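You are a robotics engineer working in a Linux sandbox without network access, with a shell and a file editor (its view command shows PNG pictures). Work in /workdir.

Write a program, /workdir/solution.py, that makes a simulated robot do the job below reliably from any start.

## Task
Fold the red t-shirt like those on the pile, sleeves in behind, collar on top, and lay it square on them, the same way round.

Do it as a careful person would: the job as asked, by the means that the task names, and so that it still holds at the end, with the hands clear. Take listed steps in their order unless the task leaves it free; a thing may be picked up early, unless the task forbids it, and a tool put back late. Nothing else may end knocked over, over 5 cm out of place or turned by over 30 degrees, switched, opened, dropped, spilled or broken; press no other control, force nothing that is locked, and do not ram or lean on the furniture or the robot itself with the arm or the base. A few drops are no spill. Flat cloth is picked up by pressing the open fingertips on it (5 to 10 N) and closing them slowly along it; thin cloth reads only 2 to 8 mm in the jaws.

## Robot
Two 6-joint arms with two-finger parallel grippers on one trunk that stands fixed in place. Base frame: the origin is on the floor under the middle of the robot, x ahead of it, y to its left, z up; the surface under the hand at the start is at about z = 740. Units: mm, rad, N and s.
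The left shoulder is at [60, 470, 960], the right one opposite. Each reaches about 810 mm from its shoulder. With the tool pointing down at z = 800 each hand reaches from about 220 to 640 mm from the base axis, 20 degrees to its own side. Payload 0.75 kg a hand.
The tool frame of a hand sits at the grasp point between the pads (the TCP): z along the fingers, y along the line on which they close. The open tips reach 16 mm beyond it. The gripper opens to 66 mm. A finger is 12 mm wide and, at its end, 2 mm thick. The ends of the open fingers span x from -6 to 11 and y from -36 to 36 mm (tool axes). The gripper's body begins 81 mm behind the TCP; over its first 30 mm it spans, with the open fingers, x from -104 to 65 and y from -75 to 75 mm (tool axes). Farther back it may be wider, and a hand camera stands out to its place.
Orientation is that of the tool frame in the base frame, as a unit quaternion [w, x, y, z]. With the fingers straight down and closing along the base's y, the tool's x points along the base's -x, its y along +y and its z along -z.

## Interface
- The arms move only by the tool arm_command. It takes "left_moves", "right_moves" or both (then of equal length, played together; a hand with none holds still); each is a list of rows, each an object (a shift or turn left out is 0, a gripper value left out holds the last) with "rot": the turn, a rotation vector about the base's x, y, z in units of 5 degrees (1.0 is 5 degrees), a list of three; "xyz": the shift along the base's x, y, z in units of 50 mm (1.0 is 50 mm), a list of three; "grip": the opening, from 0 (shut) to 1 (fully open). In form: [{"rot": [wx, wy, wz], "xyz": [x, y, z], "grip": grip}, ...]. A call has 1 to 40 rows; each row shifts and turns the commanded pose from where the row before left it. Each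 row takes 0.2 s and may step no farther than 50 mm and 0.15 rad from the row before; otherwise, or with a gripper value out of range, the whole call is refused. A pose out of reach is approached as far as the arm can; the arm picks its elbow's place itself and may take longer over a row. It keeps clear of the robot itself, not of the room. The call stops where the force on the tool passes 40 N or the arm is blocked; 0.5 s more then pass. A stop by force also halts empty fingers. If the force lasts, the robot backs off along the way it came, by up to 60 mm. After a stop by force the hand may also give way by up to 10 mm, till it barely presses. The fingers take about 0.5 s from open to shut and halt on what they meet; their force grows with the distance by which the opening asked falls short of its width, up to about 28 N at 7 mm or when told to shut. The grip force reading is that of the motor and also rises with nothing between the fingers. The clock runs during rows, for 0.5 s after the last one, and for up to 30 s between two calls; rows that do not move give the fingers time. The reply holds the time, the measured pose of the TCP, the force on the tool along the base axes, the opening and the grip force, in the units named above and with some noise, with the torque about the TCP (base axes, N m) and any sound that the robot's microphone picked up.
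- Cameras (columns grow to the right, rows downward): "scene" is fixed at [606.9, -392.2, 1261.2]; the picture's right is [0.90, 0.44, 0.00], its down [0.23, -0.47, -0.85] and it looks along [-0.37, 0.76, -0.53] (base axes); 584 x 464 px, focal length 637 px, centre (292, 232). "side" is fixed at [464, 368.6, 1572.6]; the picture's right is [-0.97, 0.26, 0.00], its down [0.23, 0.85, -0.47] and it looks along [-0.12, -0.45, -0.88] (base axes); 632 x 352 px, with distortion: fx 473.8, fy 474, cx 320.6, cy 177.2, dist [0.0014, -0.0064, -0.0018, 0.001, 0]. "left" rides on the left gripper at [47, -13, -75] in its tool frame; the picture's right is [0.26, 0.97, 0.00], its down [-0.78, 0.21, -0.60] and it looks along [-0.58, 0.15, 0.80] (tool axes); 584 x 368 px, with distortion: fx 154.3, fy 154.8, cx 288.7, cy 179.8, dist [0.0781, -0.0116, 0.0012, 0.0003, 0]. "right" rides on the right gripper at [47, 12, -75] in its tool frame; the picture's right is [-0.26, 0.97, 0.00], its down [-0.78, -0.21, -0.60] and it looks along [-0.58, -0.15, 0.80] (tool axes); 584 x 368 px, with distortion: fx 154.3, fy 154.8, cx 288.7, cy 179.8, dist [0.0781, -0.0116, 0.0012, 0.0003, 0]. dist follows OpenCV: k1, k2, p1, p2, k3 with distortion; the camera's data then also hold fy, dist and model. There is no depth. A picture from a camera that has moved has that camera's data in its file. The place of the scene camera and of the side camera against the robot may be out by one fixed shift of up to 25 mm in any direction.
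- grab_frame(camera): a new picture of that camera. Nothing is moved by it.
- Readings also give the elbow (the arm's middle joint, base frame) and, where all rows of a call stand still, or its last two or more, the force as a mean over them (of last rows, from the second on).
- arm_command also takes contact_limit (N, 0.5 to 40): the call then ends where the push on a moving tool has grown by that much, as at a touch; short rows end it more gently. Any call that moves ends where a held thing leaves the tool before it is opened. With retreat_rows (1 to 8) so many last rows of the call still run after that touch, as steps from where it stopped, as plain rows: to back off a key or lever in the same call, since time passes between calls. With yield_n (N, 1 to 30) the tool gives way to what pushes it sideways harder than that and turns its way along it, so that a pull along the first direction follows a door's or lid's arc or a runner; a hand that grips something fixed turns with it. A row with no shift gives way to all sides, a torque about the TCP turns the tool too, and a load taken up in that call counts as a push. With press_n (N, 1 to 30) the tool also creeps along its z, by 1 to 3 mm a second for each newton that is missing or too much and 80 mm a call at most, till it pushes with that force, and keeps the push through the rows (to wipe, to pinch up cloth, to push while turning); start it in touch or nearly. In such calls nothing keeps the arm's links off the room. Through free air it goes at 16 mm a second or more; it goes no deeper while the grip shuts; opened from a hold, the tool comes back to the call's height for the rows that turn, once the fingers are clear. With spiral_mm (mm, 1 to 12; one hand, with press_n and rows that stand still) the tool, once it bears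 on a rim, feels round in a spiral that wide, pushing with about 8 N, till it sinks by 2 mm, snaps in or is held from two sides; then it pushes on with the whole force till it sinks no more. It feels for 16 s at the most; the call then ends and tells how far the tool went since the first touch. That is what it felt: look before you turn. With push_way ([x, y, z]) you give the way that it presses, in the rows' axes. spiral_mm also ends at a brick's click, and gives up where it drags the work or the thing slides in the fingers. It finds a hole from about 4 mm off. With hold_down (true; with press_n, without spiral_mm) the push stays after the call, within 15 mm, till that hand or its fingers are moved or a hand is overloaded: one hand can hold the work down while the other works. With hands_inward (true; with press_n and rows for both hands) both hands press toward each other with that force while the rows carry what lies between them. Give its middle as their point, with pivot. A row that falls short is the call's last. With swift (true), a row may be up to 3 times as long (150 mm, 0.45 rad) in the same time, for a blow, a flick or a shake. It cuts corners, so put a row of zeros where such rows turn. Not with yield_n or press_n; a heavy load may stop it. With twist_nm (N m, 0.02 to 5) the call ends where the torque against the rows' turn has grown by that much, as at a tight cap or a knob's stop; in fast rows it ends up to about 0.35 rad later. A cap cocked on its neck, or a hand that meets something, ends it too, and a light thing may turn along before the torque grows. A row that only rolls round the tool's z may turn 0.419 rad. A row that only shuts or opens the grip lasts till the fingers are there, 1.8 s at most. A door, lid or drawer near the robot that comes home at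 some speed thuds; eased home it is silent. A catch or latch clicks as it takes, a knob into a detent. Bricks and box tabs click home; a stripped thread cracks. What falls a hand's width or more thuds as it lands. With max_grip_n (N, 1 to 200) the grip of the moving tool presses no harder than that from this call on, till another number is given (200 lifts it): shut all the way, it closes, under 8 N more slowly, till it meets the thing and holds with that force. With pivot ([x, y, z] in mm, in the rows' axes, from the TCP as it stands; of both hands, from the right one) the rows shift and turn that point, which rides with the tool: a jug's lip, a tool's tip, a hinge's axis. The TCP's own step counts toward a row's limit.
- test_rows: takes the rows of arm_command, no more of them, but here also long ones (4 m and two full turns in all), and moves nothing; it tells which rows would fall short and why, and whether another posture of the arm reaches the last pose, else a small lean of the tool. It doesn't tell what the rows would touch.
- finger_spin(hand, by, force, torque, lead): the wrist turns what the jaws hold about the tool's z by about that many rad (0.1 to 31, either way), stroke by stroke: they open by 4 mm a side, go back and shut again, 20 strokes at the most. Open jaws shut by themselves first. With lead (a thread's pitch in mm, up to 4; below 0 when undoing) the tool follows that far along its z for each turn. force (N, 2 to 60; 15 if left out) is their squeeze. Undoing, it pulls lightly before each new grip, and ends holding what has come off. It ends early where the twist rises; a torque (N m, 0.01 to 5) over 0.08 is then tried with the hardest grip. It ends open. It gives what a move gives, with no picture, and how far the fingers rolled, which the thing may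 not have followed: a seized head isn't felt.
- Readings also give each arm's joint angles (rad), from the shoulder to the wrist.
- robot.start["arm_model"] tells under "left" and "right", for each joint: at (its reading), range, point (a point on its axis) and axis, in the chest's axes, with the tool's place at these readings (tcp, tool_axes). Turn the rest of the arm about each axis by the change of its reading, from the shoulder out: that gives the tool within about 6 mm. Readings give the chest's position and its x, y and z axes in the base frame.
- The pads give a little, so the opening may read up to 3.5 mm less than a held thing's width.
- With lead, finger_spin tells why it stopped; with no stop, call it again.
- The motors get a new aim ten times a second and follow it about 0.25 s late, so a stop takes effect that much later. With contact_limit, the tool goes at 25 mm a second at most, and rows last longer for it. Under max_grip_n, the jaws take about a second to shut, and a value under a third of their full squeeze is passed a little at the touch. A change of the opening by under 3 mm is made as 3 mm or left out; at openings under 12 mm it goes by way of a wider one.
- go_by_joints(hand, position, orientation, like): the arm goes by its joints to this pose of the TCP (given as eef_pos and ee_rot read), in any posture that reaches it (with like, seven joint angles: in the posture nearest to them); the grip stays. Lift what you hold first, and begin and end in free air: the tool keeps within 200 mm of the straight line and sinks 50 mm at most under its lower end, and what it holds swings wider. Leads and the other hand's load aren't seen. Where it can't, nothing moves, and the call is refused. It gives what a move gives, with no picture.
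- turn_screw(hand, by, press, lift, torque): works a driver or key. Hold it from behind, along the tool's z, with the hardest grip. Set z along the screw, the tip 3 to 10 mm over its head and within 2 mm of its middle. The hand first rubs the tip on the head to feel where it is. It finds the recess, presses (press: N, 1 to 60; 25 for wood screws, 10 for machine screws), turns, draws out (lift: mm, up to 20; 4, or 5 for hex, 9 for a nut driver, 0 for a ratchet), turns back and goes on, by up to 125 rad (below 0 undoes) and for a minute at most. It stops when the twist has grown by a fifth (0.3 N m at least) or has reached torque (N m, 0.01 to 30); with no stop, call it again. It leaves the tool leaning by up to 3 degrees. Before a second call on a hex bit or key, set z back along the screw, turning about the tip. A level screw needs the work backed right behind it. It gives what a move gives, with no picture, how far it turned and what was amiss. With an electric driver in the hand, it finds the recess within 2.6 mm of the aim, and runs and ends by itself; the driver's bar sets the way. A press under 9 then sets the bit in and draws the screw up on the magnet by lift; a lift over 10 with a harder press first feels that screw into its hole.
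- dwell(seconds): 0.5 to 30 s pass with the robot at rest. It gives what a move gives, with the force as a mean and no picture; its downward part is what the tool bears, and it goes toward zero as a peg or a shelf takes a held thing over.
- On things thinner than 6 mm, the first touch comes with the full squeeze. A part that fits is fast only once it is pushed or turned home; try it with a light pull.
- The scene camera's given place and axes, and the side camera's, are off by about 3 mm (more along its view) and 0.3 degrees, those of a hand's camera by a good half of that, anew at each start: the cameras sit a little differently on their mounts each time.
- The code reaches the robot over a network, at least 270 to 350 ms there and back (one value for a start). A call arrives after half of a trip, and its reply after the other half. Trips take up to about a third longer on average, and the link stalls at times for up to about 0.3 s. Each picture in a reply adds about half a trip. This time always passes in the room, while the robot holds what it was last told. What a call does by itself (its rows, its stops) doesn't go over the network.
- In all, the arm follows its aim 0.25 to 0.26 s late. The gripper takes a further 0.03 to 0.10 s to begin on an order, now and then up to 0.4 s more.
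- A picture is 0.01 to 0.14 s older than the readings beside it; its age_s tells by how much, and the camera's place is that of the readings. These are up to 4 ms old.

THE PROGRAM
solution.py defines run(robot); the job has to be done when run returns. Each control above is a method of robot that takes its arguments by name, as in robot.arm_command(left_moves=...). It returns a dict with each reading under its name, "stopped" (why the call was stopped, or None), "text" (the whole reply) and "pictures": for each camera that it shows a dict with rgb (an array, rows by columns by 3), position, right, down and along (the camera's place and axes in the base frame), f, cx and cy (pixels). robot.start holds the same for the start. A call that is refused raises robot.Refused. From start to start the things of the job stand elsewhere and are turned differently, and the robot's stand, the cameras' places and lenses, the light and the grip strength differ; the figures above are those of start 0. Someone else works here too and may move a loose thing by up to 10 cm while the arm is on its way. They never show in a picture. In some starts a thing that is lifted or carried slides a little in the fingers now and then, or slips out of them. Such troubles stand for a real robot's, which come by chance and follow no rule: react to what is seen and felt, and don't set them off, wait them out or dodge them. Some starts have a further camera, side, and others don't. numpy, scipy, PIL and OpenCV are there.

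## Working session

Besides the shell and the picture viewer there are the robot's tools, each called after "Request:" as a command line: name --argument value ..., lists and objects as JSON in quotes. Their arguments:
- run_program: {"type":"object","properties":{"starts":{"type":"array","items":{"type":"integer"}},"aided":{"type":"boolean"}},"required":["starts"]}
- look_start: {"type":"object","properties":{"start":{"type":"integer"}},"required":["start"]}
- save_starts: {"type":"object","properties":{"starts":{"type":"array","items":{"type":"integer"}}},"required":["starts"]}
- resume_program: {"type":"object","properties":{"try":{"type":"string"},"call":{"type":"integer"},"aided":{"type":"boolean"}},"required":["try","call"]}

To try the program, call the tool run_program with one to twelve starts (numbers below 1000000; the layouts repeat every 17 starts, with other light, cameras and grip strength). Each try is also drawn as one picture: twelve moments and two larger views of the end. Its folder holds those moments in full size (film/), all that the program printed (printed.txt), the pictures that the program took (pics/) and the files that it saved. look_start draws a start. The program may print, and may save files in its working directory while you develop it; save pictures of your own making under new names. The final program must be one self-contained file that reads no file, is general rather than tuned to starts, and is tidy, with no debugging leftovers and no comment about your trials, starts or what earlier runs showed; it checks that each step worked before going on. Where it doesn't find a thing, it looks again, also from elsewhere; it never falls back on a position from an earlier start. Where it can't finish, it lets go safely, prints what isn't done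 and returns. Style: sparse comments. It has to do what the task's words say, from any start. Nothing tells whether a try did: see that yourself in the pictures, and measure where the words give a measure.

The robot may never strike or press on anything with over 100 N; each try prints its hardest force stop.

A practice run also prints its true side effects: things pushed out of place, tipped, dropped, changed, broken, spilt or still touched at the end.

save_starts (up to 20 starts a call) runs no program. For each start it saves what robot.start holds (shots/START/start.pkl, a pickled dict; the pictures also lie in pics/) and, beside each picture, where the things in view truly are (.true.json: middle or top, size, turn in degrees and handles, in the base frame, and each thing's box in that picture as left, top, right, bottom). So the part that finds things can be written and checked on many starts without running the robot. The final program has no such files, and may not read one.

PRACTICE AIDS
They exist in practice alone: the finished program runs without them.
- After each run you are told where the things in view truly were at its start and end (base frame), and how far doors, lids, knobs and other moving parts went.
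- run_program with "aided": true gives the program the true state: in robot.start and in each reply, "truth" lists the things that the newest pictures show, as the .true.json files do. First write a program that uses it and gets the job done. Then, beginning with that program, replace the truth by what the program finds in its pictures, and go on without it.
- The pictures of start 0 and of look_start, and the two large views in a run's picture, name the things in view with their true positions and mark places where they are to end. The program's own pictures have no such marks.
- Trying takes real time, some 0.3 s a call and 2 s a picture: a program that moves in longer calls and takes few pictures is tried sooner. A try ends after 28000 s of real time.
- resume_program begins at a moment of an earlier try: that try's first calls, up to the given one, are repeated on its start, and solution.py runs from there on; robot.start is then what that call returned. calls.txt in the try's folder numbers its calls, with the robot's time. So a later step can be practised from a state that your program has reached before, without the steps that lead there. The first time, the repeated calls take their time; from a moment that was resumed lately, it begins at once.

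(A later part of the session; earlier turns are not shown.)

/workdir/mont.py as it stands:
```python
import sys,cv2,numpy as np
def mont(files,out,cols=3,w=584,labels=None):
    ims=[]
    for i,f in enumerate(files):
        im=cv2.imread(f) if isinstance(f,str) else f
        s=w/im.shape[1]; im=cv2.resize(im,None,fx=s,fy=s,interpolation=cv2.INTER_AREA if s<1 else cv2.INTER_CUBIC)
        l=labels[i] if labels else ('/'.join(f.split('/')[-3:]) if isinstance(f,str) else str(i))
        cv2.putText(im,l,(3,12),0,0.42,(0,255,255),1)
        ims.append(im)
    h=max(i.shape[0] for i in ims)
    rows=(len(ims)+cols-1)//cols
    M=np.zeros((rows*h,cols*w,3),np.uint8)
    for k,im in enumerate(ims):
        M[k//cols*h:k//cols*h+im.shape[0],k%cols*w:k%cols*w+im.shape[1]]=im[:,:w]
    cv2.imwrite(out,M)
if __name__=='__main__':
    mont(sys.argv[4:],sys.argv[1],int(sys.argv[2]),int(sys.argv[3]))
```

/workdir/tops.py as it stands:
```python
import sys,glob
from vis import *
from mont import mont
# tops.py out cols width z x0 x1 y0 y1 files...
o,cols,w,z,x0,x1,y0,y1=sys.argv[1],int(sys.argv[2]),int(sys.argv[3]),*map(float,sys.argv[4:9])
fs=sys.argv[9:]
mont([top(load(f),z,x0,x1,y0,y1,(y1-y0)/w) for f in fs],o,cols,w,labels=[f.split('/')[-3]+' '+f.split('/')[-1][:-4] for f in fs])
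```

View /workdir/v/a.png

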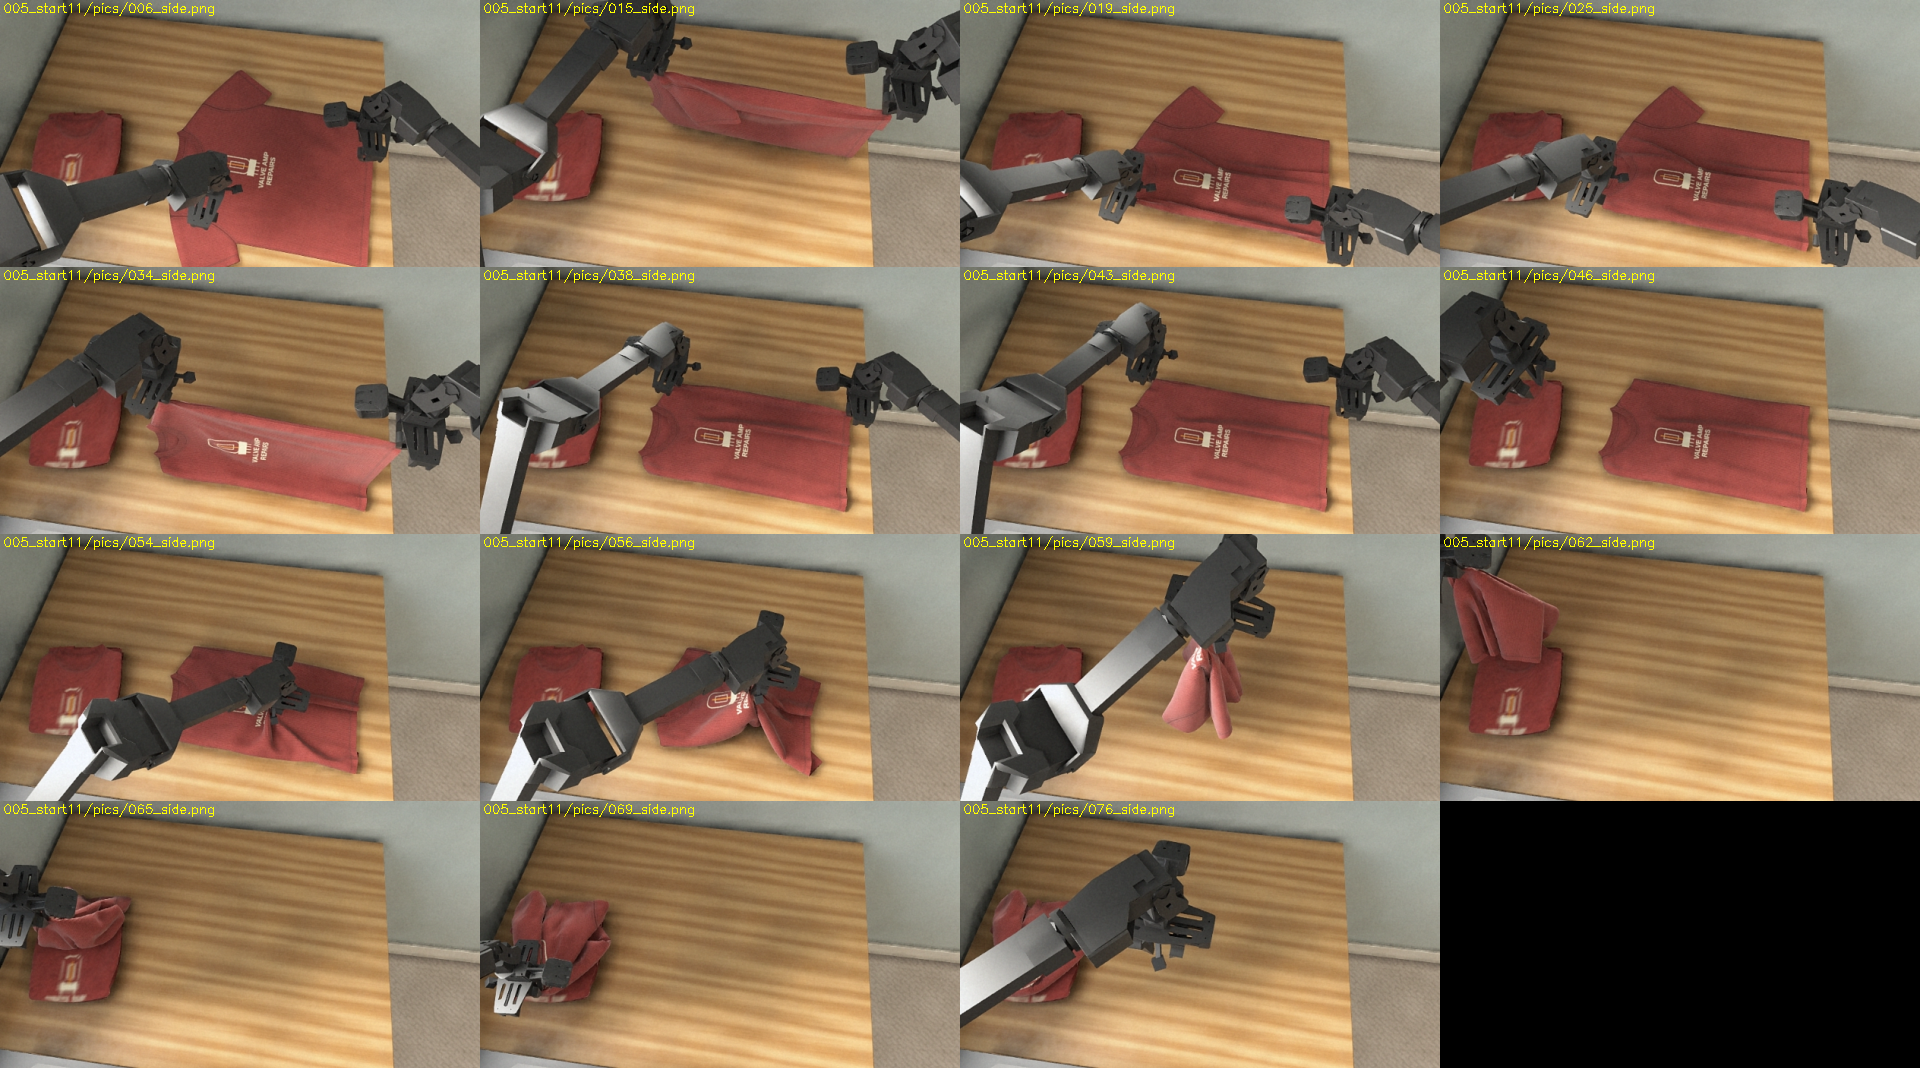

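View /workdir/v/b.png

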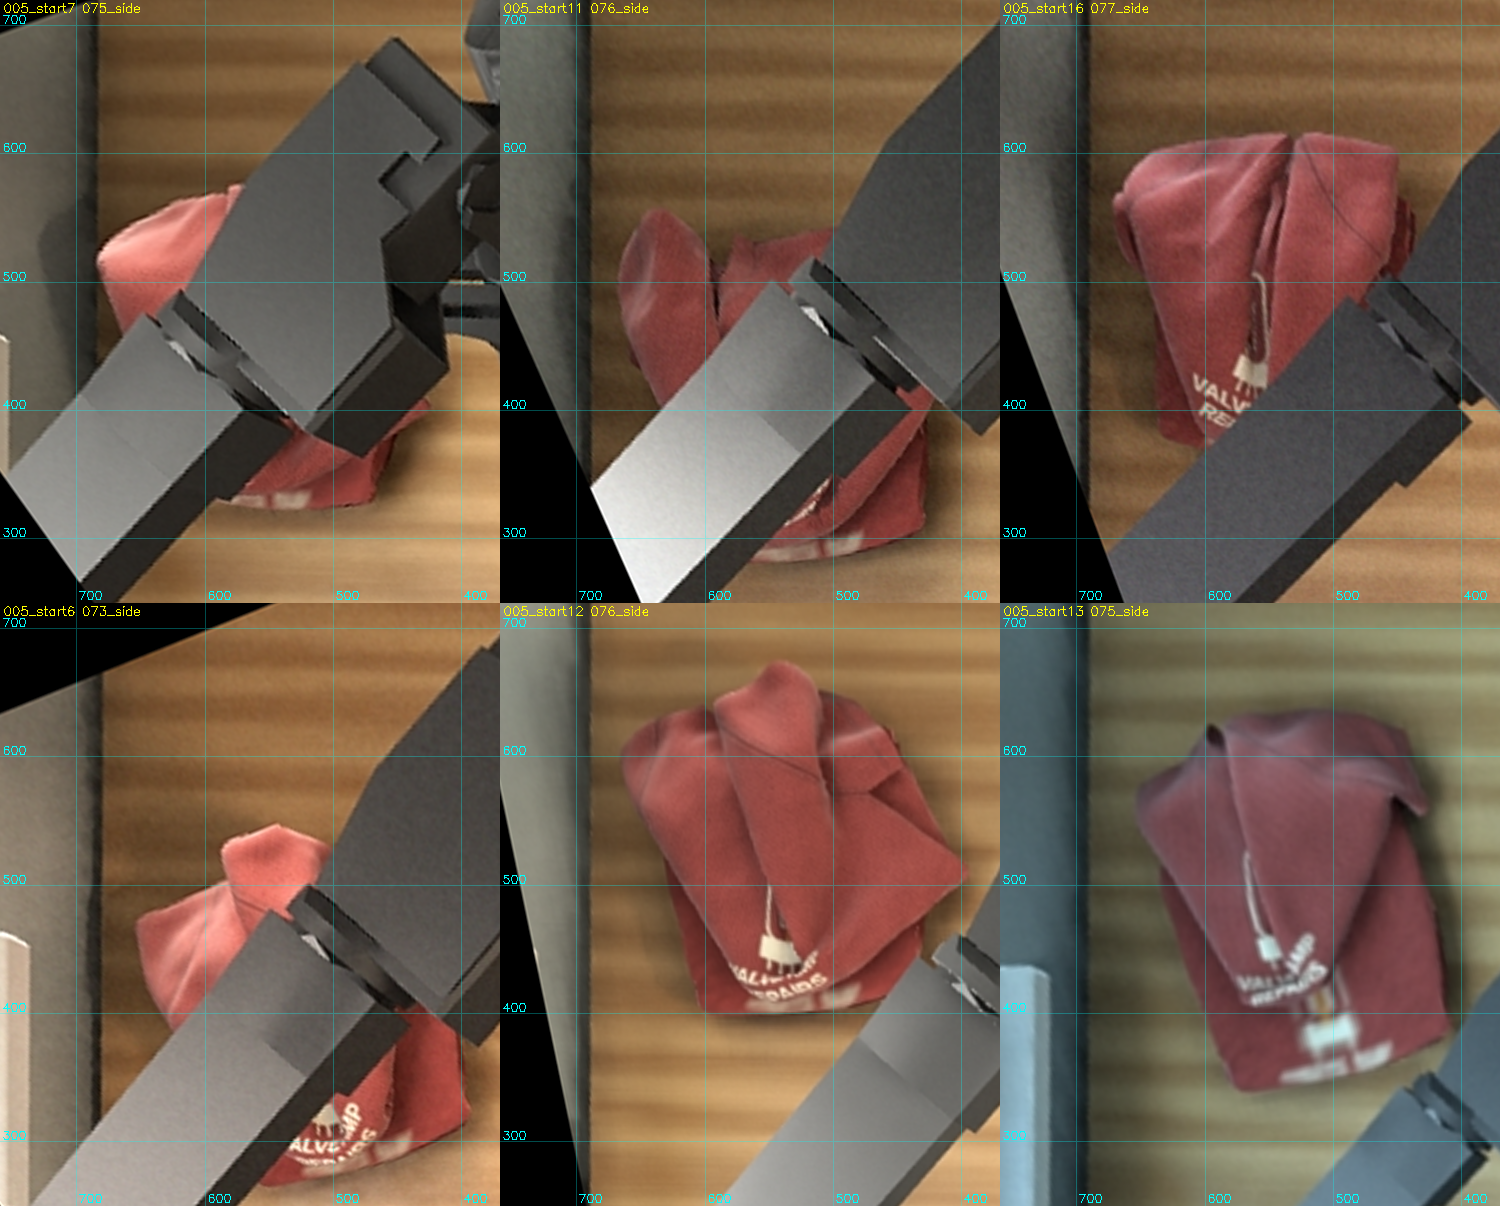

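```bash
cd /workdir; python3 tops.py v/b.png 3 620 750 230 630 -230 390 $(for s in 7 11 16 6 12 13; do ls runs/005_start$s/pics/*side.png | sed -n 9p; done); for s in 7 11 16 6 12 13; do grep truth runs/005_start$s/log.txt | sed -n '1p;5p;10p' | sed 's/.*top_z/top_z/'; done; grep -v truth runs/005_start11/log.txt | cut -c1-120 | head -66; grep -v truth runs/005_start11/log.txt | grep -A1 close | cut -c1-100; cat runs/005_start11/calls.txt | sed -n 36,50p | tr '\n' ';'
```

```text
top_z': 746.0, 'own_corners': [[244.0, -155.0, 742.0], [605.0, -176.0, 743.0], [717.0, 206.0, 742.0], [170.0, 229.0, 738.0]], 'lies_open': 1.0, 'neck': [447.0, 315.0, 742.0]}
top_z': 762.0, 'own_corners': [[338.0, -156.0, 742.0], [560.0, -165.0, 742.0], [675.0, 214.0, 742.0], [450.0, 216.0, 741.0]], 'lies_open': 0.78, 'neck': [406.0, 321.0, 744.0]}
top_z': 761.0, 'own_corners': [[336.0, -154.0, 742.0], [532.0, -160.0, 742.0], [451.0, 220.0, 742.0], [456.0, 212.0, 741.0]], 'lies_open': 0.65, 'neck': [425.0, 321.0, 742.0]}
top_z': 747.0, 'own_corners': [[246.0, -144.0, 742.0], [606.0, -172.0, 743.0], [724.0, 205.0, 742.0], [178.0, 242.0, 741.0]], 'lies_open': 1.0, 'neck': [457.0, 318.0, 742.0]}
top_z': 761.0, 'own_corners': [[334.0, -148.0, 742.0], [556.0, -157.0, 742.0], [669.0, 219.0, 741.0], [459.0, 223.0, 742.0]], 'lies_open': 0.75, 'neck': [412.0, 328.0, 742.0]}
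top_z': 761.0, 'own_corners': [[339.0, -145.0, 742.0], [537.0, -151.0, 741.0], [473.0, 236.0, 741.0], [462.0, 220.0, 741.0]], 'lies_open': 0.66, 'neck': [429.0, 328.0, 742.0]}
top_z': 747.0, 'own_corners': [[251.0, -149.0, 742.0], [611.0, -169.0, 743.0], [720.0, 211.0, 742.0], [173.0, 232.0, 740.0]], 'lies_open': 1.0, 'neck': [450.0, 317.0, 742.0]}
top_z': 761.0, 'own_corners': [[336.0, -157.0, 742.0], [573.0, -160.0, 743.0], [682.0, 221.0, 742.0], [455.0, 218.0, 741.0]], 'lies_open': 0.8, 'neck': [410.0, 325.0, 742.0]}
top_z': 762.0, 'own_corners': [[343.0, -154.0, 742.0], [516.0, -154.0, 741.0], [457.0, 235.0, 741.0], [461.0, 216.0, 741.0]], 'lies_open': 0.64, 'neck': [441.0, 322.0, 742.0]}
top_z': 747.0, 'own_corners': [[248.0, -150.0, 742.0], [610.0, -171.0, 743.0], [720.0, 207.0, 742.0], [176.0, 236.0, 741.0]], 'lies_open': 1.0, 'neck': [452.0, 318.0, 742.0]}
top_z': 760.0, 'own_corners': [[353.0, -150.0, 742.0], [572.0, -162.0, 742.0], [684.0, 219.0, 741.0], [446.0, 218.0, 741.0]], 'lies_open': 0.78, 'neck': [413.0, 325.0, 742.0]}
top_z': 760.0, 'own_corners': [[355.0, -151.0, 742.0], [507.0, -158.0, 741.0], [439.0, 236.0, 751.0], [451.0, 216.0, 741.0]], 'lies_open': 0.64, 'neck': [434.0, 322.0, 742.0]}
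top_z': 746.0, 'own_corners': [[240.0, -143.0, 742.0], [599.0, -177.0, 743.0], [725.0, 199.0, 742.0], [183.0, 250.0, 742.0]], 'lies_open': 1.0, 'neck': [462.0, 321.0, 742.0]}
top_z': 762.0, 'own_corners': [[351.0, -148.0, 742.0], [537.0, -168.0, 742.0], [671.0, 201.0, 741.0], [462.0, 220.0, 742.0]], 'lies_open': 0.74, 'neck': [419.0, 325.0, 742.0]}
top_z': 764.0, 'own_corners': [[355.0, -143.0, 742.0], [537.0, -164.0, 742.0], [463.0, 227.0, 749.0], [466.0, 215.0, 741.0]], 'lies_open': 0.66, 'neck': [446.0, 325.0, 742.0]}
top_z': 747.0, 'own_corners': [[249.0, -159.0, 742.0], [611.0, -172.0, 743.0], [717.0, 210.0, 742.0], [170.0, 230.0, 739.0]], 'lies_open': 1.0, 'neck': [447.0, 317.0, 742.0]}
top_z': 760.0, 'own_corners': [[366.0, -155.0, 742.0], [584.0, -162.0, 743.0], [682.0, 223.0, 742.0], [455.0, 226.0, 741.0]], 'lies_open': 0.78, 'neck': [409.0, 321.0, 742.0]}
top_z': 761.0, 'own_corners': [[370.0, -154.0, 742.0], [508.0, -154.0, 741.0], [445.0, 232.0, 744.0], [462.0, 223.0, 741.0]], 'lies_open': 0.62, 'neck': [437.0, 317.0, 742.0]}
move       t=2.3 real=2 
      l [595.8 256.3 828.6] err [-3.1  2.4 -1.4] rot [ 0.4 -0.1 -0.1] F [-9.3, 3.9, -0.1] w 52.9 0.1
      r [318.4  15.4 834.5] err [-2.  -6.   4.5] rot [-0.2  0.1 -0.3] F [-4.4, -8.7, -0.2] w 52.9 0.0
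press      t=4.0 real=11 
      l [598.2 255.  759.6] err [-0.7  1.1  9.6] rot [ 0.  -0.5 -0.1] F [-8.4, 3.9, 9.6] w 52.7 0.1
      r [319.6  19.1 757.6] err [-0.8 -2.3  7.6] rot [ 0.6 -0.4 -0.3] F [0.3, 0.7, 1.4] w 52.9 0.1
slide      t=7.6 real=68 
      l [342.1 202.3 759.2] err [7.1 2.3 9.2] rot [ 1.1 -0.7 -0.3] F [6.5, -0.2, 14.6] w 51.8 0.0
      r [ 510.7 -113.9  758.5] err [-4.3  1.1  8.5] rot [ 0.8  1.6 -0.2] F [-10.0, -7.1, 5.5] w 52.7 0.1
up         t=9.3 real=84 
      l [330.1 207.2 810.4] err [-4.9  7.2 -9.6] rot [2.8 1.5 0. ] F [0.2, 0.9, -3.1] w 52.4 0.0
      r [ 505.9 -120.8  796.3] err [ -9.1  -5.8 -23.7] rot [-1.4  4.1  0.2] F [-1.6, -1.2, -3.0] w 52.9 0.1
move       t=12.6 real=89 
      l [346.8 299.4 816.4] err [-3.9  1.5 -3.6] rot [2.2 1.4 0.3] F [4.2, -3.2, -1.7] w 43.4 0.1
      r [ 321.4 -135.3  813.9] err [-1.1 -4.1 -6.1] rot [-1.   2.4  0.3] F [4.9, 5.4, -1.1] w 43.0 0.0
press      t=14.3 real=92 
      l [350.1 297.2 759. ] err [-0.6 -0.7  9. ] rot [ 1.2 -0.1 -0.1] F [0.2, -0.5, 6.3] w 43.4 0.1
      r [ 322.5 -131.5  760.6] err [-0.  -0.3 10.6] rot [0.4 1.2 0.1] F [0.8, 2.2, 2.1] w 43.0 0.1
close      t=17.4 real=139 
      l [351.7 297.1 758.5] err [ 1.  -0.8  9.5] rot [ 1.  -0.8  0.1] F [1.8, -0.6, 8.0] w 3.4 21.8
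      r [ 323.5 -129.5  757.2] err [1.  1.7 8.2] rot [ 1.1  0.9 -0.1] F [0.2, 0.1, 7.8] w 3.8 22.6
peel       t=21.4 real=214 
      l [533.9 288.6 990.7] err [-3.6 -1.1  2.7] rot [ 1.6  0.3 -0.1] F [-7.6, 2.4, -2.9] w 3.4 21.8
      r [ 506.4 -145.4  986.1] err [-2.5  2.  -1.9] rot [ 0.1  2.1 -0.1] F [-9.6, -5.6, -4.0] w 3.8 22.1
lay        t=25.5 real=278 
      l [388.6 300.3 805.2] err [-4.5  1.2 -1.2] rot [ 1.8  1.5 -0.1] F [4.1, -4.3, -2.5] w 3.4 21.9
      r [ 360.5 -141.6  795.7] err [ -3.9  -3.7 -10.7] rot [-0.9  2.6  0.1] F [5.7, 6.4, -2.2] w 3.8 22.2
fix        t=27.3 real=307 
      l [336.2 304.4 773.9] err [-4.2  2.7  0.7] rot [2.  1.2 0.1] F [4.7, -2.2, -3.1] w 3.4 21.4
      r [ 308.9 -135.3  774.4] err [-2.3 -4.8 -8.3] rot [-0.9  2.5  0. ] F [4.9, 5.9, -1.7] w 3.8 22.2
open       t=34.9 real=382 
      l [335.2 305.  774.3] err [-5.2  3.3  0.1] rot [2.1 1.1 0.1] F [1.7, -0.8, -4.3] w 26.5 0.0
      r [ 307.4 -135.6  774.8] err [-3.8 -5.1 -8.9] rot [-1.1  2.5  0.1] F [1.7, 1.8, -1.5] w 26.6 0.0
up         t=36.5 real=396 
      l [329.9 308.2 847.6] err [-6.   5.3 -0.4] rot [2.4 1.6 0.4] F [0.3, 0.0, -2.6] w 26.5 0.0
      r [ 301.5 -140.6  836.3] err [ -5.8  -6.4 -11.7] rot [-1.5  2.8  0.1] F [0.6, -1.6, -3.7] w 26.6 0.1
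move       t=39.8 real=401 
      l [545.4 284.6 822.3] err [-4.8 -0.2  2.3] rot [ 1.6  0.4 -0.1] F [-7.1, 2.6, -0.7] w 42.5 0.1
      r [ 517.2 -144.7  817.4] err [-4.9 -0.4 -2.6] rot [0.2 2.2 0.1] F [-9.7, -6.6, 0.1] w 42.7 0.1
press      t=41.5 real=406 
      l [548.7 283.7 758.8] err [-1.5 -1.1  8.8] rot [ 1.3 -0.  -0.2] F [0.3, -1.0, 3.4] w 42.5 0.0
      r [ 521.8 -143.7  758.4] err [-0.3  0.6  8.4] rot [0.8 1.2 0.1] F [-0.1, 0.3, 7.7] w 42.5 0.2
close      t=45.5 real=447 
      l [549.1 283.9 758.5] err [-1.1 -0.9  9.5] rot [ 1.1 -0.2 -0.1] F [-4.0, 0.5, 6.9] w 3.1 31.3
      r [ 521.2 -144.7  757.5] err [-0.9 -0.4  8.5] rot [0.6 1.2 0. ] F [-1.1, -1.5, 8.9] w 3.4 30.5
peel       t=49.2 real=482 
      l [412.2 297.  962.9] err [ 1.4 -1.  -5.1] rot [ 1.8  1.4 -0.4] F [5.3, -3.4, -0.6] w 3.1 31.3
      r [ 382.5 -139.4  956.3] err [  0.4  -0.3 -11.7] rot [-0.6  2.6  0.1] F [5.3, 6.6, 1.5] w 3.4 31.0
lay        t=52.9 real=518 
      l [510.1 290.6 806.8] err [-7.  -0.4  4.8] rot [ 1.4  1.  -0.1] F [-5.1, 1.0, 1.8] w 3.1 31.2
      r [ 481.7 -148.5  801.2] err [-6.7 -2.4 -0.8] rot [0.1 2.3 0.1] F [-6.8, -4.4, 0.3] w 3.4 31.1
fix        t=54.7 real=537 
      l [555.6 287.5 769.7] err [-6.8 -1.4  2.5] rot [ 1.3  0.6 -0.1] F [-7.9, 2.6, 0.7] w 3.1 30.9
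      r [ 527.9 -147.9  771.9] err [-5.6 -1.8 -0.9] rot [0.4 2.1 0.1] F [-9.3, -6.1, 0.7] w 3.4 30.5
open       t=57.1 real=555 
      l [557.2 289.1 771. ] err [-5.2  0.2  2.8] rot [1.2 0.7 0. ] F [-8.0, 2.0, 1.1] w 26.6 0.1
      r [ 528.2 -148.6  771.5] err [-5.3 -2.5 -2.3] rot [ 0.3  2.2 -0.1] F [-8.6, -5.1, 0.6] w 26.5 0.0
up         t=58.7 real=566 
      l [546.5 291.7 828.9] err [ -9.    3.2 -19.1] rot [ 2.   2.7 -0.1] F [-0.4, 0.5, -3.6] w 26.6 0.0
      r [ 519.4 -153.9  822.2] err [ -7.4  -5.3 -25.8] rot [-1.1  4.2  0.1] F [0.6, -0.3, -2.5] w 26.5 0.1
move       t=62.2 real=572 
      l [401.6 417.8 999.7] err [ 1.6 -2.2 -0.3] rot [1.2 1.2 0.2] F [4.7, -1.3, 0.6] w 26.6 0.1
      r [ 330.4 -329.2  947.3] err [ 0.4  0.8 -2.7] rot [0.6 1.7 0.3] F [4.1, 3.2, 0.4] w 26.5 0.0
move       t=66.7 real=578 
      l [429.3  90.5 822.1] err [-2.6  5.4  2.1] rot [ 0.5 -0.2  0.3] F [-5.0, 6.6, 0.5] w 65.5 0.1
      r [ 328.8 -330.2  946.7] err [-1.2 -0.2 -3.3] rot [0.6 1.8 0.2] F [4.1, 2.1, -0.1] w 26.5 0.1
close      t=17.4 real=139 
      l [351.7 297.1 758.5] err [ 1.  -0.8  9.5] rot [ 1.  -0.8  0.1] F [1.8, -0.6, 8.0] w 3.4 21.8
--
close      t=45.5 real=447 
      l [549.1 283.9 758.5] err [-1.1 -0.9  9.5] rot [ 1.1 -0.2 -0.1] F [-4.0, 0.5, 6.9] w 3.1 31.3
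--
close      t=77.1 real=648 
      l [430.2  83.7 759.4] err [-1.7 -1.4 10.4] rot [-0.6 -1.   0.2] F [2.4, -4.2, 7.4] w 4.1 4.0
36 58.7 s arm_command;37 59.1 s grab_frame;38 59.5 s grab_frame;39 62.2 s arm_command;40 62.5 s grab_frame;41 63.1 s grab_frame;42 66.7 s arm_command;43 68.4 s arm_command;44 77.1 s arm_command;45 77.5 s grab_frame;46 78.0 s grab_frame;47 80.6 s arm_command;48 81.0 s grab_frame;49 81.5 s grab_frame;50 84.4 s arm_command;
```

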